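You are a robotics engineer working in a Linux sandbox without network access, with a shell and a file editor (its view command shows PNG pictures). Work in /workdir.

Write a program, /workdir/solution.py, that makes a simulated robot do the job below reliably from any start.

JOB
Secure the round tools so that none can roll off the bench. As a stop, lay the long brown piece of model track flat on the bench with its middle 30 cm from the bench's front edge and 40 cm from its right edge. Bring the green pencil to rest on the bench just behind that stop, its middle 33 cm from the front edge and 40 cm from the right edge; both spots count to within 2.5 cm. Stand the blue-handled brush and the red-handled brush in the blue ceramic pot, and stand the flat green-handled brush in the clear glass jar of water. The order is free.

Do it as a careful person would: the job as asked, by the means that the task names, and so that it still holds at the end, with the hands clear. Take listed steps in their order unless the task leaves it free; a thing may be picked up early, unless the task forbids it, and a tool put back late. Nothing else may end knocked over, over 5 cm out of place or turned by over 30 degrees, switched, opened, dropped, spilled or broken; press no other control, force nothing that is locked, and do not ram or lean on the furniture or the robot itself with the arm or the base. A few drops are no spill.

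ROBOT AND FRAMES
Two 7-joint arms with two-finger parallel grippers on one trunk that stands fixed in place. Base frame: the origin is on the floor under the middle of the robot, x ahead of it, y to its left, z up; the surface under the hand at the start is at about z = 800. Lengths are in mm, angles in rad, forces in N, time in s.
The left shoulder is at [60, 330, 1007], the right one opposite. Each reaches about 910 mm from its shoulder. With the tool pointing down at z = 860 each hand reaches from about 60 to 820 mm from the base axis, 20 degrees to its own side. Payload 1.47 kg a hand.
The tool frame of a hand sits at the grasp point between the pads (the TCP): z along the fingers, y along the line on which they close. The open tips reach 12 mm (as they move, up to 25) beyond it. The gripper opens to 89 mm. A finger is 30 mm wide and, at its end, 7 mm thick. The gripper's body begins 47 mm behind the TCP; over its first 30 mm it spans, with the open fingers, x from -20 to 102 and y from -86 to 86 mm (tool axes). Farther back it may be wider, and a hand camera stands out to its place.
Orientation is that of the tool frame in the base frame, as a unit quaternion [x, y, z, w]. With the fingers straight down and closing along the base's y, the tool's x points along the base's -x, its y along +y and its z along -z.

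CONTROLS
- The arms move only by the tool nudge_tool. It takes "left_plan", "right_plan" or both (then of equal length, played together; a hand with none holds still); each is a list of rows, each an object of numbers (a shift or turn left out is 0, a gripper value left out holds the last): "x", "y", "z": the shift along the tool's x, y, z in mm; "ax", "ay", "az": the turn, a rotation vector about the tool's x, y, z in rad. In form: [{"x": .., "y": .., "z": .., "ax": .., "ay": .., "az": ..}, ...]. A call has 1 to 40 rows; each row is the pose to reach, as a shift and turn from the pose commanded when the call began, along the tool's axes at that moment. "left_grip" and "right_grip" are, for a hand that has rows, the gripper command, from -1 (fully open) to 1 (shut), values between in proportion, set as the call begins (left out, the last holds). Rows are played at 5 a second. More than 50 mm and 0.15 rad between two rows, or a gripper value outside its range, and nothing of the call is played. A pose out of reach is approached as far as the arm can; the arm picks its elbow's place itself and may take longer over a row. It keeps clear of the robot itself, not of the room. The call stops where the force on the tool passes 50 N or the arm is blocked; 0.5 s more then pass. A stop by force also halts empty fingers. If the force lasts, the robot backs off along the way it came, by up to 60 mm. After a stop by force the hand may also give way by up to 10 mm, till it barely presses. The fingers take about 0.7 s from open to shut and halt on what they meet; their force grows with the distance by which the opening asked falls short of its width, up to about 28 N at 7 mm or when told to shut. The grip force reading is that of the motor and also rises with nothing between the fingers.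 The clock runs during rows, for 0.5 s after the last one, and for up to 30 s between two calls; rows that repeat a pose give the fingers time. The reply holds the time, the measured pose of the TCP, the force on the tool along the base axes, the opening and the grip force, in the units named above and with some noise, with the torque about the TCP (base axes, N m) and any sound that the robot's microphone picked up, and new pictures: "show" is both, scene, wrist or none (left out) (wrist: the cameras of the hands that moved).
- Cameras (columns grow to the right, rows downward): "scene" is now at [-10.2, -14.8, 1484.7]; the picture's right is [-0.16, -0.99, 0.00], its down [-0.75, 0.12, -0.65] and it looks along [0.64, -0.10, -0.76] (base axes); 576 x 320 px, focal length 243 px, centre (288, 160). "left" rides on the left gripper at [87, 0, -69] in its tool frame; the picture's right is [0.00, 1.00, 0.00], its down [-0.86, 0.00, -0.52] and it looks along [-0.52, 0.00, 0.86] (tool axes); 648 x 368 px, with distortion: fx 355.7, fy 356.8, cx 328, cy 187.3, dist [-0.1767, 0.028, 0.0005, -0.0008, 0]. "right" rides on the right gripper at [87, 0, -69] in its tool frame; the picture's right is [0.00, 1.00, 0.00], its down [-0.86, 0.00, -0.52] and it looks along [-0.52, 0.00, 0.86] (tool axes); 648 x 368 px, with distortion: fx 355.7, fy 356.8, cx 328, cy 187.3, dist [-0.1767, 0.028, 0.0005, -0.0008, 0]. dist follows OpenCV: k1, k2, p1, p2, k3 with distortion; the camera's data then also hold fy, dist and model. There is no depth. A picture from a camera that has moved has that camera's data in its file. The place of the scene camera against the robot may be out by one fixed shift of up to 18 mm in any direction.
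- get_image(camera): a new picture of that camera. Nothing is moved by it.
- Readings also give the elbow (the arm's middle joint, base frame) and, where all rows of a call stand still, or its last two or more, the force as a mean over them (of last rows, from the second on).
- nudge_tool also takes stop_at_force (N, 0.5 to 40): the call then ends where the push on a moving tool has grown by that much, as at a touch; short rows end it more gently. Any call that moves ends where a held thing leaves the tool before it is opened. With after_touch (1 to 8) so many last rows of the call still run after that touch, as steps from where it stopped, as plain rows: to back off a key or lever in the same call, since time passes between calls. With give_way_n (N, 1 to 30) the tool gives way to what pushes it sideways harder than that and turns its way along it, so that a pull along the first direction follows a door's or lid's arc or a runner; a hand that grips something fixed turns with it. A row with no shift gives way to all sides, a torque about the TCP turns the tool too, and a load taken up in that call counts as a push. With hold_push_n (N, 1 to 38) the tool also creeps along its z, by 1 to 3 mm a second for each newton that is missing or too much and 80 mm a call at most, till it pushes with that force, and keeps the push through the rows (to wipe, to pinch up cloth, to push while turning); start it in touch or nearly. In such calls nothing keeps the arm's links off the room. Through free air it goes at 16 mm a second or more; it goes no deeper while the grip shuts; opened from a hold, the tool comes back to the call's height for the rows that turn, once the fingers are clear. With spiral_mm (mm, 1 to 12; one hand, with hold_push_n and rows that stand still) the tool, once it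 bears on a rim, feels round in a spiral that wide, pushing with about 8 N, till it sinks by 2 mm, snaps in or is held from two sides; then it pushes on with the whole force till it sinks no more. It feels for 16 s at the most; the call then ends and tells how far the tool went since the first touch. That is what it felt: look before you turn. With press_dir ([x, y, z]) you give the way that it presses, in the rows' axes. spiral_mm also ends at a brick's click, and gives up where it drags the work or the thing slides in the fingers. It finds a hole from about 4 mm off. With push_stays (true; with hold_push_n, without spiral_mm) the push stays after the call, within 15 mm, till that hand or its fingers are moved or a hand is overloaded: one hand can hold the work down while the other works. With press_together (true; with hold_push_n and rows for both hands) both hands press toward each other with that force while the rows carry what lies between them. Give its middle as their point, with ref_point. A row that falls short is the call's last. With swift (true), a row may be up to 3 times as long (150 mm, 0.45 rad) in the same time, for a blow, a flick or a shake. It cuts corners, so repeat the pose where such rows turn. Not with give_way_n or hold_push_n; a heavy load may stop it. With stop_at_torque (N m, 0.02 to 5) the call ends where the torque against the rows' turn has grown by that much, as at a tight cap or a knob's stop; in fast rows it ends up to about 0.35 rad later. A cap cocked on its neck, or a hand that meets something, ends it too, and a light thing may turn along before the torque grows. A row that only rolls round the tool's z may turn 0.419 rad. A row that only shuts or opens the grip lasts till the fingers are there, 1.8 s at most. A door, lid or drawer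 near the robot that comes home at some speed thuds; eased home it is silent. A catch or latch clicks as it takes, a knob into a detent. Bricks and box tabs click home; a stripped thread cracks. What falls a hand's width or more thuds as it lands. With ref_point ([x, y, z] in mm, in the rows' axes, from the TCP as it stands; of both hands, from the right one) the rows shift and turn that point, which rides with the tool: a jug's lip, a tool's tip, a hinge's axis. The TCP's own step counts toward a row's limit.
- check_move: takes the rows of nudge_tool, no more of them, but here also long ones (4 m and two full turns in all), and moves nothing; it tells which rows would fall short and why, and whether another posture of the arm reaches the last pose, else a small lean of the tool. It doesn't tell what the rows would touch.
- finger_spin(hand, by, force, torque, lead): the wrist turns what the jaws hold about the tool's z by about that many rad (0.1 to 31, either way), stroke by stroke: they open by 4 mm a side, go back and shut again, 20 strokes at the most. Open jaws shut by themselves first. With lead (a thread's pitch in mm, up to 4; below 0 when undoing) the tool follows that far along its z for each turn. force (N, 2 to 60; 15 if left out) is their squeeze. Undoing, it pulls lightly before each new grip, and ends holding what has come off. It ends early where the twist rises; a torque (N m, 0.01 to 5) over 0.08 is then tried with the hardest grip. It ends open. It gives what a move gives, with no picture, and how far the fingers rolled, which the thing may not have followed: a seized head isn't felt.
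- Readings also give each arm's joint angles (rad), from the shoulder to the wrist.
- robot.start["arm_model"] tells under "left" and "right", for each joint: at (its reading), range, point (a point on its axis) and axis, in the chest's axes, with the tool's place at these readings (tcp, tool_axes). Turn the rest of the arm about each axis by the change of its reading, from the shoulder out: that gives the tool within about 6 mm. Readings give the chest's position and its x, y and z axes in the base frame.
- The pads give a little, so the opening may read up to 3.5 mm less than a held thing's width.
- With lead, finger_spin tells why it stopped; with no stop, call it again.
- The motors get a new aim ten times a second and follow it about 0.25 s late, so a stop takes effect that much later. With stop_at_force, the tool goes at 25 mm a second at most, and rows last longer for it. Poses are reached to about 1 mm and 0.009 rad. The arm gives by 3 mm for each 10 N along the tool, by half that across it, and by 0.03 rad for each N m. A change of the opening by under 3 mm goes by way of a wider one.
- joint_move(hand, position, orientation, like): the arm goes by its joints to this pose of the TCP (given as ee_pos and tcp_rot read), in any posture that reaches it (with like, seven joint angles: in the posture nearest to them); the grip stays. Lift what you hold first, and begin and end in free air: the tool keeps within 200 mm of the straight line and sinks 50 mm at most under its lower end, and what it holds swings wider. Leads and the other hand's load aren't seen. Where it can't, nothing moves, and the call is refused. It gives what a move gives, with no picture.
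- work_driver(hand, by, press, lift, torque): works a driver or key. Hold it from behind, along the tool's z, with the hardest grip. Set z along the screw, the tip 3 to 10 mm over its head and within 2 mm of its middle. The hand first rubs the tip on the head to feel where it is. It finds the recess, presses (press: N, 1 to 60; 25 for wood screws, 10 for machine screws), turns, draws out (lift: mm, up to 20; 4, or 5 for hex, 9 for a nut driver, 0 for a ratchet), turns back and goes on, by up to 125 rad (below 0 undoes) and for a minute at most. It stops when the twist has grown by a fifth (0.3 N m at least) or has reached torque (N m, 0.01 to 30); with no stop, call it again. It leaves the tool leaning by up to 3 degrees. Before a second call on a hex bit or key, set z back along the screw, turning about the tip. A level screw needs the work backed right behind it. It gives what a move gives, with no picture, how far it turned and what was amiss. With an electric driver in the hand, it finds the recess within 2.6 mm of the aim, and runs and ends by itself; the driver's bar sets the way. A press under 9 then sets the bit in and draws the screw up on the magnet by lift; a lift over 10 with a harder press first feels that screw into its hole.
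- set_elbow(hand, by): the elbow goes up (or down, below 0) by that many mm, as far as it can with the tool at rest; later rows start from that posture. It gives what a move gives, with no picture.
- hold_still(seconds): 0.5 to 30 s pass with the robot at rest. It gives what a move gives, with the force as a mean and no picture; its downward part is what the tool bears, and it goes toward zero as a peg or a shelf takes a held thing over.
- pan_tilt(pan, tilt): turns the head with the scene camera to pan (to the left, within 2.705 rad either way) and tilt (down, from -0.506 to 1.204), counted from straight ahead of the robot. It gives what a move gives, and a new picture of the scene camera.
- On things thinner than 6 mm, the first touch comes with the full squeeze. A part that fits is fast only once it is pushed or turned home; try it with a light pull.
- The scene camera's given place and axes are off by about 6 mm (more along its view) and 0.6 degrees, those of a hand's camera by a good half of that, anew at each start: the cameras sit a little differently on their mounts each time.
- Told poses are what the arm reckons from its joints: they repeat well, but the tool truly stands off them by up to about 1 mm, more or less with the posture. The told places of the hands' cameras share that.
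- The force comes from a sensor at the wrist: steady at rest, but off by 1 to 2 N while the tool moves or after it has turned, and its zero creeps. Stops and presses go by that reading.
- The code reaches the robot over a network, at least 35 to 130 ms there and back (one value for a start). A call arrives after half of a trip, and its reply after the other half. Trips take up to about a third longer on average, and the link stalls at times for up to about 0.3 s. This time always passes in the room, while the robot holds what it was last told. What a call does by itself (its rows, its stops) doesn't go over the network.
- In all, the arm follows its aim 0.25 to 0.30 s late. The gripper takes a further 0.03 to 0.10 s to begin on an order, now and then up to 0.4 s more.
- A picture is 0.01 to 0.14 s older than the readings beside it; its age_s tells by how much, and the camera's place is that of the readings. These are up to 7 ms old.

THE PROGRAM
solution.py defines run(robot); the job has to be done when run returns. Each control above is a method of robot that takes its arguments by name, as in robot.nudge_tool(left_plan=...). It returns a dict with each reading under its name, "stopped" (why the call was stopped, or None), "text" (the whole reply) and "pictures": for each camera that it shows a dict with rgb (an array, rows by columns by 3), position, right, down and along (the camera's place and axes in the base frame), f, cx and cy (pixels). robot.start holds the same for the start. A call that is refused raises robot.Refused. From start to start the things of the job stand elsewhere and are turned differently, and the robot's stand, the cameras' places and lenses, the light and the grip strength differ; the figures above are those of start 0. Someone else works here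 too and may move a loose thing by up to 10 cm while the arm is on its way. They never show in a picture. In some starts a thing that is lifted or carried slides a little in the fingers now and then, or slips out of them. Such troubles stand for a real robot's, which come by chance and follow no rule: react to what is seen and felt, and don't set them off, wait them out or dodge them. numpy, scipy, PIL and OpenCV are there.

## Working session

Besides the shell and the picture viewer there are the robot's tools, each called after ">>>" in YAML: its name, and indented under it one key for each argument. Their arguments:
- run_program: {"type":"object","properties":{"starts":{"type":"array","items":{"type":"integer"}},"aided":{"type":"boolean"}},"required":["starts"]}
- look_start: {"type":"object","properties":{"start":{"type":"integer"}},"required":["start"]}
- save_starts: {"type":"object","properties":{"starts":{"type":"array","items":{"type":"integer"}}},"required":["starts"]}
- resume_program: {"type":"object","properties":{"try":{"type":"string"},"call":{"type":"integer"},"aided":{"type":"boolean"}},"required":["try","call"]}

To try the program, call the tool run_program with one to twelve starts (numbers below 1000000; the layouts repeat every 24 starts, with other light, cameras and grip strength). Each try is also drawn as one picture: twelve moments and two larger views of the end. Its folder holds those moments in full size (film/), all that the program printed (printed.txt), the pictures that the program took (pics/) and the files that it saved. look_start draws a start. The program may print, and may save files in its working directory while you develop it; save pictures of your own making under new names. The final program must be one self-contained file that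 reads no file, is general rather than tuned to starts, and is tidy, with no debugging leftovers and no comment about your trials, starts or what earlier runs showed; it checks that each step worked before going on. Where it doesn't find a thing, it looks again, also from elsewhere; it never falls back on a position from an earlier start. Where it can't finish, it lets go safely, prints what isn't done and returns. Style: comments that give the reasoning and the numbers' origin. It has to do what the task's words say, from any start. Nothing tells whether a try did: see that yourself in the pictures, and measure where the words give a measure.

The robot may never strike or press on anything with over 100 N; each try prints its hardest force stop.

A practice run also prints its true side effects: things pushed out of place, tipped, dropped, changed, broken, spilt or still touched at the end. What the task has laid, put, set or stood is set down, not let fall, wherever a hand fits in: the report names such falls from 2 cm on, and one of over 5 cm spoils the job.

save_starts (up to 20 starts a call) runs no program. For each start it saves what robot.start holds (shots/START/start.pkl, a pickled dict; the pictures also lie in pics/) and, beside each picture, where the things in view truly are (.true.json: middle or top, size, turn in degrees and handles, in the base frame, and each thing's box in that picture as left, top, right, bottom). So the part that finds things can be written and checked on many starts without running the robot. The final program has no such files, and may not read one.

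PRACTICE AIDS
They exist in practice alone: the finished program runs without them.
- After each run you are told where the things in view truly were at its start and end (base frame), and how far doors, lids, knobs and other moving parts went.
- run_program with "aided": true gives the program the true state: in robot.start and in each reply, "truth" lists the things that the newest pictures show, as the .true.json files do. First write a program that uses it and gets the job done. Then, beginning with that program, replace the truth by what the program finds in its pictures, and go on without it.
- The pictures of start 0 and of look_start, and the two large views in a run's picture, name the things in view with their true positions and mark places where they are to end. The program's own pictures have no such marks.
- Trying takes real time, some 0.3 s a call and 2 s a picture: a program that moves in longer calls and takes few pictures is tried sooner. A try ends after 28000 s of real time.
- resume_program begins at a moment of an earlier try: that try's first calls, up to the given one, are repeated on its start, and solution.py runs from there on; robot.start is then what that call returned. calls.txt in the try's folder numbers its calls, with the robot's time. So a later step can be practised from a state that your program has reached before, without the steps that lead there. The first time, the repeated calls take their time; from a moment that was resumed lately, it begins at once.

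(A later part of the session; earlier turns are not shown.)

```bash
cd /workdir && cat src/c_move.py src/d_plan.py
```

```text
# ---------------------------------------------------------------------------------------------
# Moving

class Setback(Exception):
    """A step did not work out; the scene has to be looked at again."""


def tool_axes(yaw, tilt=0.0):
    """Fingers down with the hand camera toward `yaw`, then swung that way by `tilt`."""
    x, z = heading(yaw, tilt), heading(yaw, tilt - np.pi / 2)
    return np.stack([x, np.cross(z, x), z], -1)


def tool_pose(held, foot, yaw, pitch):
    """The pose that brings a held thing's foot to `foot` and its length to the given direction, with
    the fingers closing level and coming from above."""
    def frame(along, side):
        side = unit(side - (side @ along) * along)
        return np.stack([along, side, np.cross(along, side)], -1)

    in_tool = frame(held.along, np.array([0.0, 1.0, 0.0]))
    both = [frame(heading(yaw, pitch), heading(yaw + turn)) @ in_tool.T for turn in (-np.pi / 2, np.pi / 2)]
    axes = min(both, key=lambda a: a[2, 2])
    return make_pose(foot - axes @ held.foot, axes)


def look_pose(axes, target, distance):
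    """The pose with these axes in which the hand camera (its place and view are given) aims at a point."""
    return make_pose(target - axes @ (np.array([87, 0, -69]) + distance * np.array([-0.52, 0, 0.86])), axes)


def arm_shape(hand, poses):
    """A rough posture with the elbow up, for ranking poses before the robot is asked about them.
    Link lengths are from robot.start["arm_model"].  Gives the ease (1 is comfortable, 0 at a
    limit), the angle of the last joint, and the wrist's place and the forearm's direction."""
    shoulder = np.array([60.0, 330.0 * SIDE[hand], 1007.0])
    x, z = poses[..., :3, 0], poses[..., :3, 2]
    flange = poses[..., :3, 3] - 247 * z
    wrist = flange - 76 * unit(flange - shoulder)
    for _ in range(4):
        reach = np.linalg.norm(wrist - shoulder, axis=-1, keepdims=True)
        out = unit(wrist - shoulder)
        hinge = unit(np.cross(UP + [0, 0.3 * SIDE[hand], 0], out))      # the elbow keeps a little outward
        bend = np.arccos(np.clip((351 ** 2 + reach ** 2 - 298 ** 2) / (2 * 351 * reach), -1, 1)) + 0.22
        forearm = out * np.cos(bend) + np.cross(hinge, out) * np.sin(bend)
        axis = np.cross(forearm, z)
        offset = np.cross(z, unit(axis * np.where((axis * hinge).sum(-1, keepdims=True) < 0, -1, 1)))
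        wrist = flange - 76 * offset
    roll = -SIDE[hand] * np.arctan2((np.cross(offset, x) * z).sum(-1), (offset * x).sum(-1))
    nod = np.arccos(np.clip((forearm * z).sum(-1), -1, 1))
    reach = np.linalg.norm(wrist - shoulder, axis=-1)
    ease = np.min([(645 - reach) / 50, (reach - 220) / 80, (3.05 - abs(roll)) / 0.45, (2.9 - nod) / 0.4,
                   nod / 0.45 + 0.1], axis=0)
    return np.minimum(ease, 1), roll, wrist, forearm


def glide(hand, start, end):
    """Poses from one to another in a straight line.  The fingers' lean and the turn about them change
    evenly, and the turn goes the way round that keeps the last joint off its ends."""
    def split(axes):
        lean = np.cross(-UP, axes[:, 2])
        lean = unit(lean) * np.arctan2(np.linalg.norm(lean), -axes[2, 2])
        x = Rotation.from_rotvec(-lean).apply(axes[:, 0])
        return lean, np.arctan2(x[1], x[0])

    (lean0, turn0), (lean1, turn1) = split(start[:3, :3]), split(end[:3, :3])
    short = wrap(turn1 - turn0)
    ways = []
    for turn in (short, short - np.copysign(2 * np.pi, short)):
        count = max(np.linalg.norm(end[:3, 3] - start[:3, 3]) / 30, (abs(turn) + np.linalg.norm(lean1 - lean0)) / 0.13)
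        t = np.linspace(0, 1, int(count) + 2)
        poses = np.tile(np.eye(4), (len(t), 1, 1))
        poses[:, :3, 3] = start[:3, 3] + np.outer(t, end[:3, 3] - start[:3, 3])
        poses[:, :3, :3] = Rotation.from_rotvec(lean0 + np.outer(t, lean1 - lean0)).as_matrix() @ tool_axes(turn0 + t * turn)
        ways.append((np.abs(np.unwrap(arm_shape(hand, poses)[1])).max() + 0.1 * abs(turn), poses))
    return min(ways, key=lambda way: way[0])[1]


class Room:
    """Everything that the hand and what it holds have to keep clear of, as a cloud of points."""

    def __init__(self, points):
        self.tree = cKDTree(points)

    @staticmethod
    def balls(hand, poses, opening, held):
        """Centres and radii of balls that cover fingers, gripper, camera, wrist and forearm (from the
        given sizes and from pictures of the hand) and the held thing."""
        half, tip = opening / 2, finger_reach(opening)
        half_hand = [(x, half + 3.5, tip - back, 4) for x in (-11, 0, 11) for back in (4, 15)]
        half_hand += [(x, half + 6, tip - back, 7) for x in (-9, 9) for back in (28, 40)]
        half_hand += [(0, half + 16, tip - 60, 17), (0, half + 22, tip - 85, 22), (0, 12, -67, 20),
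                      (0, 28, -105, 40), (0, 28, -140, 40)]
        balls = half_hand + [(x, -y, z, r) for x, y, z, r in half_hand]
        balls += [(84, 0, -72, 27), (52, 0, -95, 20), (0, 0, -185, 46), (0, 0, -250, 55)]
        if held is not None:
            balls += [(*point, held.kind.radius) for point in held.points()]
        balls = np.array(balls, float)
        centres = np.einsum("...ij,kj->...ki", poses[..., :3, :3], balls[:, :3]) + poses[..., None, :3, 3]
        _, _, wrist, forearm = arm_shape(hand, poses)
        arm = wrist[..., None, :] - np.array([[0], [90], [180]]) * forearm[..., None, :]
        return np.concatenate([centres, arm], -2), np.append(balls[:, 3], [50] * 3)

    def clearance(self, hand, poses, opening, held=None):
        """The smallest gap in each pose, as far as it is under 40 mm."""
        centres, radii = self.balls(hand, np.asarray(poses), opening, held)
        gaps = [self.tree.query(centres[..., radii == r, :], distance_upper_bound=r + 40)[0].min(-1) - r
                for r in np.unique(radii)]
        return np.minimum(np.min(gaps, axis=0), 40)

    def route(self, hand, start, end, opening, held=None):
        """A glide that rises over what is in its way.  A held thing is carried low, so that it would not
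        fall far.  It ends right above `end` if that is hemmed in; None if there is no way over."""
        poses = glide(hand, start, end)
        centres, radii = self.balls(hand, poses, opening, held)
        floor, margin = (70, 22) if held is None else (18, 14)
        need = np.maximum(0, BENCH_Z + floor - (centres[..., 2] - radii).min(-1))
        for _ in range(25):
            blocked = self.clearance(hand, [shifted(p, n * UP) for p, n in zip(poses, need)], opening, held) < margin
            if not blocked.any():
                need = ndimage.maximum_filter1d(need, 3)        # be up before the obstacle comes
                return [shifted(p, n * UP) for p, n in zip(poses, need)]
            need += 12 * blocked
        return None


class Hands:
    """The robot's controls in terms of poses in the base frame."""

    def __init__(self, robot):
        self.robot, self.now = robot, robot.start
        self.correction = {hand: np.zeros(3) for hand in SIDE}

    def pose(self, hand):
        return make_pose(self.now[hand + "_ee_pos"], Rotation.from_quat(self.now[hand + "_tcp_rot"]).as_matrix())

    def opening(self, hand):
        return self.now[hand + "_grip_width"]

    def view(self, hand, picture=None):
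        picture = picture or self.robot.get_image(camera=hand)["pictures"][hand]
        return View(picture, self.pose(hand), self.opening(hand), self.correction[hand])

    @staticmethod
    def _size(a, b, step, turn):
        """The distance between two poses, in rows of the given size."""
        return max(np.linalg.norm(b[:3, 3] - a[:3, 3]) / step,
                   Rotation.from_matrix(a[:3, :3].T @ b[:3, :3]).magnitude() / turn)

    def _steps(self, hand, way, step, turn):
        steps, last = [], self.pose(hand)
        for pose in way:
            count = max(1, int(np.ceil(self._size(last, pose, step, turn))))
            spin = Rotation.from_matrix(last[:3, :3].T @ pose[:3, :3]).as_rotvec()
            for t in np.arange(1, count + 1) / count:
                steps.append(make_pose(last[:3, 3] + t * (pose[:3, 3] - last[:3, 3]),
                                       last[:3, :3] @ Rotation.from_rotvec(t * spin).as_matrix()))
            last = pose
        return steps

    def _rows(self, hand, poses):
        back = np.linalg.inv(self.pose(hand))
        moves = [back @ pose for pose in poses]
        return [dict(zip(("x", "y", "z", "ax", "ay", "az"),
                         map(float, (*m[:3, 3], *Rotation.from_matrix(m[:3, :3]).as_rotvec())))) for m in moves]

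    def can(self, hand, *legs):
        """Asks the robot whether the arm can follow these ways, one after the other, from where it is."""
        stride = 1
        while len(poses := [pose for leg in legs for pose in list(leg)[::-stride][::-1]]) > 40:
            stride += 1
        try:
            reply = self.robot.check_move(**{hand + "_plan": self._rows(hand, poses)})
        except self.robot.Refused:
            return False
        return "fall short" not in reply["text"]

    def play(self, ways, opening=None, step=35.0, turn=0.135, **options):
        """Moves one or both hands through lists of poses; gives the reason if the robot stopped early."""
        steps = {hand: self._steps(hand, way, step, turn) for hand, way in ways.items()}
        count = max(map(len, steps.values()))
        for first in range(0, count, 40):
            for hand, poses in steps.items():
                poses = poses + poses[-1:] * (count - len(poses))
                options[hand + "_plan"] = self._rows(hand, poses[first:first + 40])
                if opening is not None:
                    options[hand + "_grip"] = 1 - opening / 44.5        # -1 is 89 mm, 1 is shut
            self.now = self.robot.nudge_tool(**options)
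            if self.now["stopped"]:
                return self.now["stopped"]
        return None

    def move(self, hand, way, opening=None, **options):
        """A move through free air, which has to arrive."""
        stopped = self.play({hand: way}, opening, **options)
        if stopped or self._size(self.pose(hand), way[-1], 15, 0.08) > 1:
            raise Setback(f"the {hand} hand did not get there: {stopped or 'out of reach'}")

    def feel(self, hand, way, step, force):
        """A slow move that ends at a touch; tells whether it did."""
        return self.play({hand: way}, step=step, turn=0.03, stop_at_force=force) is not None

    def grip(self, hand, opening):
        """Works the fingers where the hand is, and waits for them."""
        self.play({hand: [self.pose(hand)] * 5}, opening)


# ---------------------------------------------------------------------------------------------
# Planning

LOOK_DISTANCE = 250.0       # from here a 190 mm thing fits in a hand camera's picture, at 0.7 mm a pixel
HOVER = 28.0                # height of the last look before a grasp, and of the lift after it
PLAY = 12.0                 # the fingers open by this much more to let go
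GOAL_TOLERANCE = 14.0       # leaves 11 of the 25 mm allowed for the error of measuring


@dataclass
class Grasp:
    """How a hand takes a thing.  `tilt` swings the fingers toward the camera's side, on which the
    foot is if `facing` is 1; `at` is the place along the thing."""
    hand: str
    facing: int
    tilt: float
    at: float
    opening: float

    def pose(self, rod):
        # The thing passes 8 mm inside the lowest corner of the 30 mm wide tips, or as deep as the bench allows.
        outward, upward = heading(0, self.tilt), heading(0, self.tilt - np.pi / 2)
        corner = np.array([-15 * np.sign(self.tilt), 0, finger_reach(self.opening)])
        along = -self.facing * outward
        held = Rod(rod.kind, corner + 8 * upward - self.at * along, along)
        pose = tool_pose(held, rod.foot, rod.yaw, np.arcsin(rod.along[2]))
        return shifted(pose, max(0, -tip_height(pose, self.opening)) * UP)

    def looks(self, rod):
        """Two poses to see the thing from: from the side (nearer to the shoulder) and from right above."""
        above = look_pose(self.pose(rod)[:3, :3], rod.middle, LOOK_DISTANCE)
        inward = np.array([60, 330 * SIDE[self.hand], 0]) - above[:3, 3]
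        return shifted(above, above[:3, 1] * np.copysign(70, above[:3, 1] @ inward)), above


@dataclass
class Delivery:
    """Where a held thing goes: the hand comes to `approach`, goes on by `entry` and lets go at `final`."""
    cost: float
    approach: np.ndarray
    entry: np.ndarray
    final: np.ndarray
    away: np.ndarray

    def way(self):
        return [self.approach, self.entry, self.final, self.away]


def tip_height(pose, opening):
    """Of the fingers' lowest corner over the bench."""
    return apply(pose, np.array([[x, 0, finger_reach(opening)] for x in (-15, 15)]))[:, 2].min() - BENCH_Z


def effort(room, hand, poses, opening, held=None):
    """A cost for short sequences of poses (the last axis but two) that grows near the arm's limits and
    near obstacles; infinite where it is hopeless."""
    poses = np.asarray(poses)
    ease = arm_shape(hand, poses)[0].min(-1)
    gap = np.full(ease.shape, -1.0)
    hopeful = ease > -0.25
    if hopeful.any():
        gap[hopeful] = room.clearance(hand, poses[hopeful], opening, held).min(-1)
    return np.where(gap > 1, (1 - ease) ** 2 + 1.5 * np.exp(-np.maximum(gap, 0) / 9), np.inf)


def grasps(room, rod, to_stand, hands=SIDE):
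    """Ways to take a thing, with their costs.

    A brush that is to stand is taken with the fingers slanting toward its foot: upright, it then has
    the hand slanting down to it, well over the clutter, and its foot in the camera's view.  For anything
    else straight down is best, since the whole width of the pads bears."""
    kind = rod.kind
    if to_stand:
        styles = [(1, 0.65, 0), (1, 0.5, 0.1), (1, 0.3, 0.45)]
        places = (0, -7, 8)
    else:
        styles = [(facing, tilt, 1.5 * abs(tilt)) for facing in (1, -1) for tilt in (0, 0.3, 0.6, -0.3)]
        places = (0, -18, 18, -36)
    options = [(Grasp(hand, facing, tilt, kind.hold_at + place, 2 * kind.radius + slack),
                cost + abs(place) / 70 + (24 - slack) / 40)
               for hand in hands for facing, tilt, cost in styles for place in places for slack in (24, 15)]
    found = []
    for grasp, cost in options:
        pose = grasp.pose(rod)
        poses = [shifted(pose, lift * UP) for lift in (0, 14, HOVER, 55, 90)]
        cost += effort(room, grasp.hand, [poses], grasp.opening)[0]
        cost += 2 * max(0, 0.3 - arm_shape(grasp.hand, np.array(grasp.looks(rod)))[0].min())
        if np.isfinite(cost):
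            found.append((cost, grasp))
    # Of those that differ only in place and opening, the best is enough.
    best = {}
    for cost, grasp in sorted(found, key=lambda option: option[0]):
        best.setdefault((grasp.hand, grasp.facing, grasp.tilt), (cost, grasp))
    return list(best.values())


def layings(room, hand, held, middles, yaws):
    """Ways to lay a held thing down with its middle at each of the places, turned as given."""
    finals = np.array([tool_pose(held, middle + held.kind.height * UP - held.kind.length / 2 * heading(yaw), yaw, 0)
                       for middle, yaw in zip(middles, yaws)])
    poses = np.array([[shifted(final, lift * UP) for lift in (HOVER, 10, 0, 60)] for final in finals])
    costs = effort(room, hand, poses, 2 * held.kind.radius + PLAY, held)
    return [Delivery(cost, *way) for cost, way in zip(costs, poses)]


def room_in_vessel(vessel, centre, kind, yaw, lean, others):
    """Where a leaning brush best enters the mouth, where its foot then goes, and how much room it has
    from the wall and from the brushes that already stand there."""
    x, y = grid(*[np.arange(-15, 16, 2.5)] * 2)
    offsets = np.stack([x, y, 0 * x], -1)
    half = (vessel.rim - vessel.floor) * np.tan(lean) / 2 * heading(yaw)
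    entries, ends = centre + offsets + (vessel.rim + 10) * UP, centre + offsets - half + vessel.floor * UP
    gap = vessel.bore - kind.radius - np.maximum(*[np.linalg.norm(offsets + s * half, axis=1) for s in (-1, 1)])
    feet = entries[:, None] + np.linspace(0, 1, 9)[:, None] * (ends - entries)[:, None]
    points = feet[:, :, None] + np.arange(0, kind.length, 10.0)[:, None] * heading(yaw, np.pi / 2 - lean)
    for other in others:
        nearest = other.at(np.clip((points - other.foot) @ other.along, 0, other.kind.length))
        # Handles are thin down there, and brushing past one does no harm: count 4 mm for both.
        gap = np.minimum(gap, np.linalg.norm(points - nearest, axis=-1).min((1, 2)) - 4)
    k = gap.argmax()
    return entries[k], ends[k], gap[k]


def standing_places(kind, centre, others):
    """Yaw, lean, entry, end and cost of each way to put a brush into its vessel.

    Left alone, a brush leans on the rim by about 0.6 rad.  It is let go at 0.38 rad, from which it sinks by
    10 mm, or at 0.24 rad (17 mm) where room is short."""
    places = []
    for yaw, lean in zip(*grid(np.arange(24) * np.pi / 12, (0.38, 0.24))):
        entry, end, gap = room_in_vessel(VESSELS[kind.vessel], centre, kind, yaw, lean, others)
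        if gap > 1.5:
            places.append((yaw, lean, entry, end, 2 * (0.38 - lean) + 2 * np.exp(-gap / 4)))
    return places


def standings(room, hand, held, places):
    """Ways to stand a held brush at each of those places.  The hand first stops short of the vessel,
    where its camera has the whole mouth in view, and leaves backward along its fingers."""
    ways = []
    for yaw, lean, entry, end, _ in places:
        over, final = (tool_pose(held, foot, yaw, np.pi / 2 - lean) for foot in (entry, end))
        ways.append([shifted(over, 22 * UP - 65 * heading(yaw)), over, final, shifted(final, -75 * final[:3, 2])])
    if not ways:
        return []
    poses = np.array([way + [(way[0] + way[1]) / 2, (way[1] + way[2]) / 2, shifted(way[3], 50 * UP)] for way in ways])
    costs = effort(room, hand, poses, 2 * held.kind.radius + PLAY)
    return [Delivery(cost + place[-1], *way) for cost, place, way in zip(costs, places, ways)]
```

```bash
cd /workdir && cat src/e_job.py; cat dev/dbg.py
```

```text
# ---------------------------------------------------------------------------------------------
# The job

# Stops of the survey: x, tilt of the tool, y of the left and of the right hand.  At z = 1080 the fingers
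# are over the tallest standing brush and a picture covers about 450 by 750 mm.  The second list looks
# from other places, for when something was not found.
SURVEY = ((300, 0.35, 130, -330), (520, 0.15, 130, -330), (520, 0.15, 400, -60), (300, 0.35, 400, -60))
SECOND_SURVEY = ((250, 0.45, 560, 60), (430, 0.3, 250, -200), (600, 0.0, 250, -200), (400, 0.3, 20, -450))


def rest_pose(hand):
    """Out at the hand's own side, where it is in nobody's way, with the last joint near its middle."""
    return make_pose([250, 610 * SIDE[hand], 1130], tool_axes(1.0 * SIDE[hand]))


class Job:
    def __init__(self, robot):
        self.robot, self.hands = robot, Hands(robot)
        self.bench = self.relief = None
        self.rods = {}              # kind: where it was last seen
        self.standing = set()       # the kinds among these that stand in their vessel
        self.vessels = {}           # name: middle of its foot
        self.held = {}              # hand: the thing in it, in the tool's frame
        self.resting = set()
        self.calibrated = False
        self.failures = dict.fromkeys(KINDS, 0)

    # ----- what is where

    def survey(self):
        """Looks over the bench afresh; nothing that was seen earlier is kept but the bench's edges."""
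        views = []
        for stops in (SURVEY, SECOND_SURVEY):
            views += self.tour(stops)
            self.bench = self.bench or find_bench(views)
            if self.bench:
                self.locate(views)
                if len(self.rods) == len(KINDS) and len(self.vessels) == len(VESSELS):
                    break
        if not self.bench:
            raise Setback("the bench's edges were not found")
        self.relief = Relief(self.bench)
        for view in views:
            self.relief.carve(view)
        for name, centre in self.vessels.items():
            self.relief.forget(centre, VESSELS[name].radius + 12)
        for kind, rod in self.rods.items():
            if kind not in self.standing:
                self.relief.forget(rod.points(), kind.radius + 8)

    def tour(self, stops):
        """Pictures of both hand cameras at each stop, with the fingers shut since they hide less that way."""
        shots = {hand: [] for hand in SIDE}
        self.resting.clear()
        for x, tilt, *ys in stops:
            ways = {}
            for (hand, side), y in zip(SIDE.items(), ys):
                # The camera is on the robot's side, turned just enough to spare the last joint.
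                outward = side * np.arctan2(y - 330 * side, x - 60)
                axes = tool_axes(np.pi + side * max(0, outward + 0.55), tilt)
                ways[hand] = glide(hand, self.hands.pose(hand), make_pose([x, y, 1080], axes))
            self.hands.play(ways, opening=0, step=45)
            if max(map(self.hands.opening, SIDE)) > 1:
                self.hands.play({hand: [self.hands.pose(hand)] * 5 for hand in SIDE}, opening=0)
            for hand in SIDE:
                shots[hand].append((self.robot.get_image(camera=hand)["pictures"][hand], self.hands.pose(hand)))
        views = []
        for hand, taken in shots.items():
            if not self.calibrated:
                self.hands.correction[hand] = camera_correction([View(picture) for picture, _ in taken], taken[0][1])
            views += [View(picture, tool, 0, self.hands.correction[hand]) for picture, tool in taken]
        self.calibrated = True
        return views

    def locate(self, views):
        self.rods, self.standing, self.vessels = {}, set(), {}
        everywhere = self.bench.point(*grid(np.arange(10, 750, 6.0), np.arange(10, 1150, 6.0)))
        for name, vessel in VESSELS.items():
            centre = find_vessel(views, vessel, everywhere, 6)
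            if centre is not None:
                self.vessels[name] = centre
        for kind in KINDS:
            rod = find_lying(views, kind, self.bench)
            if kind.vessel in self.vessels:
                centre = self.vessels[kind.vessel]
                # A standing brush can pass for one that lies near the vessel, but not the other way round.
                if rod is None or np.linalg.norm(rod.middle - centre) < 250:
                    upright = find_standing(views, kind, centre)
                    if upright is not None:
                        rod = upright
                        self.standing.add(kind)
            if rod is not None:
                self.rods[kind] = rod

    def done(self, kind):
        if kind.vessel or kind not in self.rods:
            return kind in self.standing
        rod = self.rods[kind]
        off = np.linalg.norm((rod.middle - self.bench.point(*kind.spot))[:2])
        return off < GOAL_TOLERANCE and abs(rod.along @ self.bench.back) < 0.2

    def room(self, without=None, wary_of=None):
        """The obstacles.  A vessel to be wary of counts as 100 mm wider, since it may have been moved."""
        clouds = [self.relief.points()]
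        for kind, rod in self.rods.items():
            if kind is not without:
                across = kind.radius * heading(rod.yaw + np.pi / 2)
                clouds += [rod.points() + offset for offset in (across, -across, kind.height * UP)]
        for name, centre in self.vessels.items():
            vessel = VESSELS[name]
            yaw, z = grid(np.arange(0, 6.28, 0.2), np.linspace(0, vessel.rim, 10))
            clouds.append(centre + vessel.radius * heading(yaw) + np.outer(z, UP))
            if name == wary_of:
                yaw, out, z = grid(np.arange(0, 6.28, 0.1), np.arange(0, 101, 10), np.linspace(0, vessel.rim, 6))
                clouds.append(centre + (vessel.radius + out)[:, None] * heading(yaw) + np.outer(z, UP))
        return Room(np.concatenate(clouds))

    # ----- getting about

    def travel(self, hand, end, opening=None, room=None):
        """Goes to a pose, or as near above it as there is room."""
        held = self.held.get(hand)
        room = room or self.room(held and held.kind)
        way = room.route(hand, self.hands.pose(hand), end, opening or self.hands.opening(hand), held)
        if way is None:
            raise Setback("no clear way")
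        self.resting.discard(hand)
        self.hands.move(hand, way, opening, step=45 if held is None else 32)

    def rest(self, hand):
        """Takes an empty hand up and out of the way, and sets the arm back to a plain elbow-up posture."""
        if hand in self.resting:
            return
        end, pose = rest_pose(hand), self.hands.pose(hand)
        high = shifted(pose, max(0, 1060 - pose[2, 3]) * UP)
        inward = unit(np.array([60, 330 * SIDE[hand], high[2, 3]]) - high[:3, 3])
        while arm_shape(hand, high)[0] < 0.3 and np.linalg.norm(high[:2, 3] - pose[:2, 3]) < 60:
            high = shifted(high, 20 * inward)       # a stretched arm cannot go straight up
        self.hands.play({hand: [shifted(pose, min(70, high[2, 3] - pose[2, 3]) * UP), high]}, step=45)
        self.hands.play({hand: glide(hand, self.hands.pose(hand), end)}, step=45)
        if self.hands.pose(hand)[2, 3] > 1040:
            try:
                self.hands.now = self.robot.joint_move(
                    hand=hand, position=end[:3, 3].tolist(), orientation=Rotation.from_matrix(end[:3, :3]).as_quat().tolist(),
                    like=[-0.9, -0.4, -0.1, 1.9, 0.0, 1.8, 0.0])
            except self.robot.Refused as refusal:
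                print(f"The {hand} arm keeps its posture: {refusal}")
        self.resting.add(hand)

    # ----- choosing

    def deliveries(self, room, hand, held, places):
        """Ways to bring a held thing to its goal, the best first."""
        kind = held.kind
        if kind.vessel:
            ways = standings(room, hand, held, places)
        else:       # along the front edge, so that the track stops the pencil over its whole length
            ways = layings(room, hand, held, [self.bench.point(*kind.spot)] * 2, self.bench.yaw + np.array([-1, 1]) * np.pi / 2)
        return sorted((way for way in ways if np.isfinite(way.cost)), key=lambda way: way.cost)

    def places(self, kind):
        if not kind.vessel:
            return None
        others = [self.rods[other] for other in self.standing if other.vessel == kind.vessel]
        return standing_places(kind, self.vessels[kind.vessel], others)

    def stopovers(self, room, hand, held, near):
        """Ways to lay a held thing down on a free part of the bench, from where it is easy to take again."""
        kind = held.kind
        front, right, yaws = grid(np.arange(90, 400, 50.0), np.arange(120, 860, 60.0), np.arange(12) * np.pi / 6)
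        middles = self.bench.point(front, right)
        points = middles[:, None] + np.linspace(-0.5, 0.5, 12)[:, None] * kind.length * heading(yaws)[:, None]
        goals = self.bench.point(*grid(np.arange(280, 351, 10.0), np.arange(310, 491, 10.0)))
        gap = np.minimum(room.tree.query(points)[0], cKDTree(goals).query(points)[0] + 15).min(1)
        # The next grasp is judged by the arm that would make it: the vessel's own, where there is one.
        target = self.vessels[kind.vessel] if kind.vessel in self.vessels else self.bench.point(*(kind.spot or (300, 400)))
        taker = "left" if target[1] > 0 else "right"
        again = np.tile(np.eye(4), (len(yaws), 1, 1))
        again[:, :3, :3], again[:, :3, 3] = tool_axes(yaws + np.pi, 0.65 if kind.vessel else 0), middles + 60 * UP
        costs = (2 * (1 - arm_shape(taker, again)[0]) + 3 * np.exp(-gap / 20) + np.linalg.norm(middles - near, axis=1) / 500
                 + 3 * np.exp(-self.bench.inset(points).min(1) / 40))
        best = [k for k in np.argsort(costs) if gap[k] > 25 and self.bench.inset(points[k]).min() > 40][:120]
        ways = layings(room, hand, held, middles[best], yaws[best]) if best else []
        for way, k in zip(ways, best):
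            way.cost += costs[k]
        return sorted((way for way in ways if np.isfinite(way.cost)), key=lambda way: way.cost)

    def choose(self, kind, direct):
        """The best grasp from which the arm can go on to the goal, or else to a stopover."""
        rod, room = self.rods[kind], self.room(kind)
        places = self.places(kind) if direct else None
        plans = []
        for cost, grasp in sorted(grasps(room, rod, direct and bool(kind.vessel)), key=lambda option: option[0])[:8]:
            pose = grasp.pose(rod)
            held = rod.moved(np.linalg.inv(pose))
            ways = self.deliveries(room, grasp.hand, held, places) if direct else self.stopovers(room, grasp.hand, held, rod.middle)
            plans += [(cost + way.cost + 0.06 * len(glide(grasp.hand, pose, way.approach)) ** 0.5 + 0.1 * rank, grasp, held, way)
                      for rank, way in enumerate(ways[:5])]
        reachable = {}
        for cost, grasp, held, way in sorted(plans, key=lambda plan: plan[0])[:20]:
            hand, pose = grasp.hand, grasp.pose(rod)
            if id(grasp) not in reachable:
                self.rest("left" if hand == "right" else "right")
                side, above = grasp.looks(rod)
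                there = room.route(hand, self.hands.pose(hand), side, grasp.opening)
                legs = there and [there, [above], [shifted(pose, HOVER * UP)], [pose]]
                reachable[id(grasp)] = legs if legs and self.hands.can(hand, *legs) else None
            if reachable[id(grasp)]:
                onward = room.route(hand, shifted(pose, HOVER * UP), way.approach, 2 * kind.radius, held)
                if onward and self.hands.can(hand, *reachable[id(grasp)], onward, *([p] for p in way.way())):
                    return grasp
        return None

    # ----- taking

    def look_closely(self, grasp, kind):
        """Measures the thing from two sides.  If it is not where it was, the plan is void."""
        expected, fits = self.rods[kind], []
        for pose in grasp.looks(expected):
            self.travel(grasp.hand, pose, grasp.opening)
            view = self.hands.view(grasp.hand)
            self.relief.carve(view)
            fits.append((next(iter(sightings(view, kind, self.bench)), None), view))
        (aside, side_view), (rod, view) = fits
        if rod is None:
            del self.rods[kind]
            raise Setback("it is no longer there")
        if aside is not None and np.linalg.norm(aside.middle - rod.middle) < 25 and aside.along @ rod.along > 0.95:
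            rod = with_slope(rod, view, aside, side_view)
        if kind is TRACK and rod.along @ expected.along < 0:        # its ends are alike
            rod = Rod(kind, rod.at(kind.length), -rod.along, rod.score)
        self.rods[kind] = rod
        if np.linalg.norm((rod.middle - expected.middle)[:2]) > 25 or rod.along @ expected.along < 0.95:
            raise Setback("it has moved")
        return rod

    def take(self, grasp, kind):
        hand, hands = grasp.hand, self.hands
        rod = self.look_closely(grasp, kind)
        hover = shifted(grasp.pose(rod), HOVER * UP)
        hands.move(hand, [shifted(hover, 60 * UP)])
        if hands.feel(hand, [hover], 5, 6):
            raise Setback("the hand met something on its way down")
        # The last look is from too near to judge the length; it centres the fingers and shows a late move.
        near = fit_lying(hands.view(hand), kind, rod.middle, [rod.yaw], np.arange(-30, 31, 3.0), np.arcsin(rod.along[2]))
        shift = near.middle - rod.middle
        if near.score < 0.4 or np.linalg.norm(shift) > 15:
            raise Setback("it is not between the fingers")
        rod = Rod(kind, rod.foot + shift - (shift @ rod.along) * rod.along, rod.along, rod.score)
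        pose = grasp.pose(rod)
        # A thin thing on the bench is only gripped well with the tips right down on it, so feel for the bench.
        height = tip_height(pose, grasp.opening)
        bottom = shifted(pose, -5 * UP) if height < 2.5 else pose
        touched = hands.feel(hand, [shifted(pose, 16 * UP), shifted(pose, 7 * UP)], 4, 5) or hands.feel(hand, [bottom], 1.5, 3)
        if touched and hands.pose(hand)[2, 3] > pose[2, 3] + 4.5:       # the mat is 2 mm thick
            raise Setback("the fingers came down on something")
        hands.grip(hand, 0)
        if not self.grips(hand, kind):
            raise Setback("the fingers shut on the wrong width")
        held = rod.moved(np.linalg.inv(hands.pose(hand)))
        held.foot[1], held.along = 0, unit(held.along * (1, 0, 1))      # the fingers have centred it
        self.held[hand] = held
        del self.rods[kind]
        hands.move(hand, [shifted(hands.pose(hand), HOVER * UP)], step=8)
        self.check_grip(hand)

    def grips(self, hand, kind):
        """The opening may read 3.5 mm low, and handles taper."""
        return 2 * kind.radius - 6 < self.hands.opening(hand) < 2 * kind.radius + 4

    def check_grip(self, hand):
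        if not self.grips(hand, self.held[hand].kind):
            raise Setback("it slipped out of the fingers")

    # ----- delivering

    def carry(self, hand, ways, room):
        """Brings the held thing to the start of the first of the deliveries that the arm can make."""
        held = self.held[hand]
        for way in ways[:14]:
            route = room.route(hand, self.hands.pose(hand), way.approach, self.hands.opening(hand), held)
            if route and self.hands.can(hand, route, *([pose] for pose in way.way())):
                self.hands.move(hand, route, step=32)
                self.check_grip(hand)
                return way
        raise Setback("there is no way to put it there")

    def lay(self, hand, ways):
        """Lowers the held thing until it bears on the bench, lets go and measures where it lies."""
        hands, held = self.hands, self.held[hand]
        kind = held.kind
        way = self.carry(hand, ways, self.room())
        touched = hands.feel(hand, [way.approach, way.entry], 5, 6)
        self.check_grip(hand)
        # What hangs askew in the fingers touches early; a firmer push sets it level.
        for force in (3, 8):
            if touched and hands.pose(hand)[2, 3] < way.final[2, 3] + 6:
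                break
            touched = hands.feel(hand, [shifted(way.final, -6 * UP)], 1.5, force)
        if hands.pose(hand)[2, 3] > way.final[2, 3] + 12:
            raise Setback("it came down on something")
        rod = self.let_go(hand)
        hands.move(hand, [shifted(hands.pose(hand), 30 * UP)], step=10)
        self.travel(hand, look_pose(way.final[:3, :3], rod.middle, LOOK_DISTANCE), 2 * kind.radius + 24)
        seen = sightings(hands.view(hand), kind, self.bench)
        if not seen:
            del self.rods[kind]
            raise Setback("it is not where it was laid")
        self.rods[kind] = seen[0]

    def let_go(self, hand):
        held = self.held.pop(hand)
        self.rods[held.kind] = held.moved(self.hands.pose(hand))
        self.hands.grip(hand, self.hands.opening(hand) + PLAY)
        return self.rods[held.kind]

    def aim(self, hand):
        """From just short of the vessel, measures it and the brush in the fingers.  Gives the delivery
        for what it sees, or None if the hand has to come again because the vessel has moved."""
        held, tool = self.held[hand], self.hands.pose(hand)
        kind, name = held.kind, held.kind.vessel
        view = self.hands.view(hand)
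        now = find_held(view, tool, held)
        if now.score > 0.4:
            self.held[hand] = held = now
        x, y = grid(*[np.arange(-132, 133, 4.0)] * 2)
        centre = find_vessel([view], VESSELS[name], self.vessels[name] + np.stack([x, y, 0 * x], -1), 4)
        if centre is None:
            raise Setback(f"the {name} is not in sight")
        shift, self.vessels[name] = centre - self.vessels[name], centre
        for other in self.standing:
            if other.vessel == name:
                self.rods[other].foot += shift
        if np.linalg.norm(shift) > 25:
            return None
        yaw = held.moved(tool).yaw
        ways = standings(self.room(), hand, held, [p for p in self.places(kind) if abs(wrap(p[0] - yaw)) < 0.3])
        return min((way for way in ways if np.isfinite(way.cost)), key=lambda way: way.cost, default=None)

    def stand(self, hand):
        """Lowers the held brush to the floor of its vessel, lets it lean on the rim and looks at it."""
        hands, kind = self.hands, self.held[hand].kind
        for _ in range(3):
            ways = self.deliveries(self.room(), hand, self.held[hand], self.places(kind))
            self.carry(hand, ways, self.room(wary_of=kind.vessel))
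            way = self.aim(hand)
            if way is None:
                continue
            over = shifted(way.entry, 12 * UP)
            hands.move(hand, [over], step=15, turn=0.06)
            touched = hands.feel(hand, [way.entry, shifted(way.final, 12 * UP)], 3, 3)
            touched = touched or hands.feel(hand, [shifted(way.final, -9 * UP)], 1.5, 2.5)
            self.check_grip(hand)
            if hands.pose(hand)[2, 3] < way.final[2, 3] + 14:
                break
            hands.move(hand, [over], step=10)       # it stopped on the rim or on the other brush
        else:
            raise Setback(f"it does not go into the {kind.vessel}")
        self.let_go(hand)
        self.standing.add(kind)
        hands.move(hand, [way.away], step=12)
        centre, views = self.vessels[kind.vessel], []
        above = look_pose(way.away[:3, :3], centre + 100 * UP, LOOK_DISTANCE + 30)
        for aside in (-50, 50):
            pose = shifted(above, aside * above[:3, 1])
            way = self.room().route(hand, hands.pose(hand), pose, 60)
            if way:
                hands.play({hand: way}, opening=60)
            views.append(hands.view(hand))
        for other in [other for other in self.standing if other.vessel == kind.vessel]:
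            rod = find_standing(views, other, centre)
            if rod is not None:
                self.rods[other] = rod
            elif other is kind:
                self.standing.remove(kind)
                del self.rods[kind]
                raise Setback(f"it is not seen standing in the {kind.vessel}")

    # ----- the whole

    def in_the_way(self, kind):
        """Another long thing that lies on this one's spot, if there is one."""
        if kind.spot:
            spot = cKDTree(self.bench.point(kind.spot[0], kind.spot[1] + np.linspace(-0.5, 0.5, 24) * kind.length))
            for other, rod in self.rods.items():
                if other is not kind and not self.done(other) and spot.query(rod.points())[0].min() < 35:
                    return other
        return None

    def handle(self, kind):
        """Brings a thing to its goal, or, if no arm can do that in one go, to a place from which one can."""
        grasp = self.choose(kind, direct=True)
        direct = grasp is not None
        grasp = grasp or self.choose(kind, direct=False)
        if grasp is None:
            raise Setback("no grasp can be reached")
        hand = grasp.hand
        self.rest("left" if hand == "right" else "right")
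        self.take(grasp, kind)
        if not direct:
            self.put_aside(hand)
        elif kind.vessel:
            self.stand(hand)
        else:
            self.lay(hand, self.deliveries(self.room(), hand, self.held[hand], None))

    def put_aside(self, hand):
        self.lay(hand, self.stopovers(self.room(), hand, self.held[hand], self.hands.pose(hand)[:3, 3]))

    def free_hands(self):
        """After a setback: what is still held is laid down, and the fingers are lifted clear."""
        for hand in SIDE:
            held = self.held.get(hand)
            if held is not None and self.grips(hand, held.kind):
                try:
                    self.put_aside(hand)
                except Setback as setback:
                    print(f"Laying the {held.kind.name} aside: {setback}.")
            if hand in self.held and self.grips(hand, held.kind):       # then right here, on whatever is below
                self.hands.feel(hand, [shifted(self.hands.pose(hand), (BENCH_Z - self.hands.pose(hand)[2, 3]) * UP)], 3, 3)
                self.let_go(hand)
            self.held.pop(hand, None)
            pose = self.hands.pose(hand)
            if pose[2, 3] < BENCH_Z + 100:
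                if self.hands.opening(hand) < 22:
                    self.hands.grip(hand, self.hands.opening(hand) + PLAY)
                self.hands.play({hand: [shifted(pose, 70 * UP)]}, step=15)

    def next_kind(self):
        """Track and pencil come first, while no brush sticks up in the hands' way; but what lies on a
        spot comes before the thing that belongs there."""
        ready = [kind for kind in KINDS if kind in self.rods and not self.done(kind) and self.failures[kind] < 7
                 and (kind.spot or kind.vessel in self.vessels)]
        if not ready:
            return None
        blocker = self.in_the_way(ready[0])
        return blocker if blocker in ready else ready[0]

    def look_again(self):
        for hand in SIDE:
            if self.hands.pose(hand)[2, 3] < 1060:
                self.rest(hand)
        self.survey()

    def work(self):
        """Goes on until a fresh survey shows that all is done, or that nothing more can be done."""
        self.survey()
        fresh, moves = True, 0
        while moves < 30:
            kind = self.next_kind()
            if kind is None and fresh:
                return
            if kind is not None:
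                fresh, moves = False, moves + 1
                try:
                    self.handle(kind)
                    continue
                except (Setback, self.robot.Refused) as setback:
                    print(f"The {kind.name}: {setback}.")
                    self.failures[kind] += 1
                    self.free_hands()
            self.look_again()
            fresh = True


def run(robot):
    job = Job(robot)
    try:
        job.work()
    except (Setback, robot.Refused) as setback:
        print(f"Giving up: {setback}.")
        job.free_hands()
    for hand in SIDE:
        job.rest(hand)
    undone = [kind.name for kind in KINDS if not job.done(kind)]
    print("Not done: " + ", ".join(undone) + "." if undone else "All five things are in place.")


# ===== development instrumentation (never part of the final file) =====
import pickle, time, traceback, functools
np.set_printoptions(precision=1, suppress=True, linewidth=200)
_NAME={'track':'long model track','pencil':'pencil','green-handled brush':'flat paintbrush','blue-handled brush':'round paintbrush','red-handled brush':'stubby paintbrush','pot':'stick pot','jar':'rinse jar'}
_LOG=open('log.txt','w'); _TR={}; _SHOTS=[]; _N=[0]; _CTX=[]
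def _log(*a): print(*a,file=_LOG,flush=True)
class _Spy:
    def __init__(s,r): s._r=r; s.start=r.start; s.Refused=r.Refused; s._note(r.start); s.job=None
    def _note(s,r):
        for t in r.get('truth',[]): _TR[t['name']]=t
    def __getattr__(s,name):
        def call(**k):
            _N[0]+=1
            try: r=getattr(s._r,name)(**k)
            except s.Refused as e: _log(f'  #{_N[0]} {name} REFUSED {e}'); raise
            s._note(r)
            if name=='check_move': _log(f'  #{_N[0]} check',[x for x in k],r['text'][:230].replace('(1 is at the shoulder)',''))
            elif name=='get_image':
                h=k['camera']; j=s.job
                _SHOTS.append(dict(n=_N[0],hand=h,pic=r['pictures'][h],tool=j.hands.pose(h),opening=j.hands.opening(h),corr=j.hands.correction[h].copy(),truth=r.get('truth'),ctx=list(_CTX),held={a:(b.kind.name,b.foot.copy(),b.along.copy()) for a,b in j.held.items()}))
                _log(f'  #{_N[0]} image',h)
            else:
                for h in SIDE:
                    if h+'_plan' in k or k.get('hand')==h:
                        _log(f'  #{_N[0]} {name[:5]} {h} n{len(k.get(h+"_plan",[]))} t{r["t"]} p{r[h+"_ee_pos"]} w{r[h+"_grip_width"]} F{r[h+"_force"]} q{np.round(r[h+"_joint angles"],1)} m{arm_shape(h,make_pose(r[h+"_ee_pos"],Rotation.from_quat(r[h+"_tcp_rot"]).as_matrix()))[1]:.1f} ez{r[h+"_elbow"][2]:.0f}',(r['stopped'] or '')[:150].replace('the force on the tool changed by as much as was asked','TOUCH').split('; the commanded')[0],*[f'{a}={b}' for a,b in r.items() if 'sound' in a or 'hear' in a])
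            return r
        return call
def _rod(r):
    if r is None: return 'None'
    t=_TR.get(_NAME[r.kind.name]); o=f'{r.kind.name} mid{r.middle} yaw{np.degrees(r.yaw):.0f} pitch{np.degrees(np.arcsin(r.along[2])):.0f} s{r.score:.2f}'
    return o+(f' ERR{r.middle-t["centre"]} true yaw{t["yaw"]} tilt{t["tilt"]}' if t else '')
def _trace(cls,name,after=None):
    f=getattr(cls,name)
    @functools.wraps(f)
    def g(self,*a,**k):
        _log('>',name,*[getattr(x,'name',x) for x in a if isinstance(x,(Kind,str,bool,Grasp))],k or ''); _CTX.append(name); t=time.process_time()
        try: r=f(self,*a,**k)
        except Setback as e: _log('! SETBACK in',name,e); raise
        finally: _CTX.pop()
        if after: after(self,r,*a)
        if time.process_time()-t>3: _log('<',name,f'cpu {time.process_time()-t:.1f}')
        return r
    setattr(cls,name,g)
def _state(j,*_):
    _log('= bench',j.bench.corner,round(np.degrees(j.bench.yaw),1),'corr',j.hands.correction)
    for r in j.rods.values(): _log('=',_rod(r),'STANDING' if r.kind in j.standing else '')
    for n,c in j.vessels.items(): _log('=',n,c,*(['ERR',(c-_TR[_NAME[n]]['centre'])[:2]] if _NAME[n] in _TR else []))
def _heldnow(j,h):
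    if h in j.held: _log('= held',j.held[h].foot,j.held[h].along*100,_rod(j.held[h].moved(j.hands.pose(h))))
_trace(Job,'survey',_state); _trace(Job,'choose',lambda j,r,*a:_log('= chose',r)); _trace(Job,'look_closely',lambda j,r,*a:_log('=',_rod(r)))
_trace(Job,'take',lambda j,r,g,k:_heldnow(j,g.hand)); _trace(Job,'lay',_state); _trace(Job,'stand',_state); _trace(Job,'rest'); _trace(Job,'carry',lambda j,r,*a:_log('= cost',round(r.cost,2),'final',r.final[:3,3],r.final[:3,2]*100))
_trace(Job,'aim',lambda j,r,h:(_heldnow(j,h),_log('= vessels',j.vessels,'final',r and r.final[:3,3]))); _trace(Job,'let_go'); _trace(Job,'free_hands'); _trace(Job,'handle')
_run=run; _init=Job.__init__
def _init2(self,robot): robot.job=self; _init(self,robot)
Job.__init__=_init2
def run(robot):
    try: _run(_Spy(robot))
    except BaseException: _log(traceback.format_exc()); raise
    finally: pickle.dump(_SHOTS,open('shots.pkl','wb'))
```

>>> run_program:
  starts: [0]
  aided: true

```text
start 0: the program ran to its end; ended at 1972 s after 1061 calls; force stops 0; side effects: stick pot tipped; stick pot was pushed out of place; picture: runs/007_start0/film.png
truly, at the start (base frame, mm): long model track middle [367.0, -349.0, 802.0], turned -90.0 degrees; hobby bench middle [668.0, 547.0, 400.0], turned -90.0 degrees; pencil middle [292.0, -112.0, 804.0], turned -90.0 degrees; round paintbrush middle [223.0, -232.0, 804.0], turned 68.0 degrees; stick pot middle [339.0, 364.0, 833.0], turned 9.0 degrees; stubby paintbrush middle [700.0, -105.0, 812.0], turned -90.0 degrees; flat paintbrush middle [517.0, 258.0, 806.0], turned -128.0 degrees; rinse jar middle [693.0, 41.0, 842.0], turned 81.0 degrees; shaker cup middle [550.0, -370.0, 865.0], slid to -0.0 (shut 0.0, open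 4.0)
truly, at the end (base frame, mm): long model track middle [488.0, -48.0, 802.0], turned -90.0 degrees; hobby bench middle [668.0, 547.0, 400.0], turned -90.0 degrees; pencil middle [519.0, -50.0, 804.0], turned -90.0 degrees; round paintbrush middle [528.0, 253.0, 806.0], turned -89.0 degrees; stick pot middle [362.0, 267.0, 828.0], turned 38.0 degrees; stubby paintbrush middle [297.0, 231.0, 831.0], turned -157.0 degrees; flat paintbrush middle [619.0, 21.0, 855.0], turned -166.0 degrees; rinse jar middle [693.0, 41.0, 842.0], turned 81.0 degrees
truly, parts that move: shaker cup slides from 0 (shut) to 4 (open) mm: -0 at the start, -0 to -0 on the way, -0 at the end; second bench drawer unit drawer slides from 0 (shut) to 475 (open) mm: 0 at the start, 0 to 0 on the way, 0 at the end; dial turns from 0 (shut) to 355 (open) degrees: 0 at the start, 0 to 0 on the way, 0 at the end; top left small parts cabinet drawer slides from 0 (shut) to 125 (open) mm: 0 at the start, 0 to 0 on the way, 0 at the end
The green-handled brush: the jar is not in sight.
The green-handled brush: the jar is not in sight.
The green-handled brush: the jar is not in sight.
The green-handled brush: the jar is not in sight.
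The green-handled brush: the jar is not in sight.
The green-handled brush: the jar is not in sight.
Laying the green-handled brush aside: there is no way to put it there.
The green-handled brush: it has moved.
The blue-handled brush: it does not go into the pot.
The blue-handled brush: the pot is not in sight.
The blue-handled brush: it does not go into the pot.
The blue-handled brush: it does not go into the pot.
The blue-handled brush: it is not seen standing in the pot.
The blue-handled brush: the pot is not in sight.
The blue-handled brush: there is no way to put it there.
The red-handled brush: it does not go into the pot.
The red-handled brush: it is not seen standing in the pot.
The red-handled brush: the fingers shut on the wrong width.
The red-handled brush: the pot is not in sight.
The red-handled brush: it is not seen standing in the pot.
The red-handled brush: it has moved.
The red-handled brush: it has moved.
Not done: green-handled brush, blue-handled brush, red-handled brush.
```

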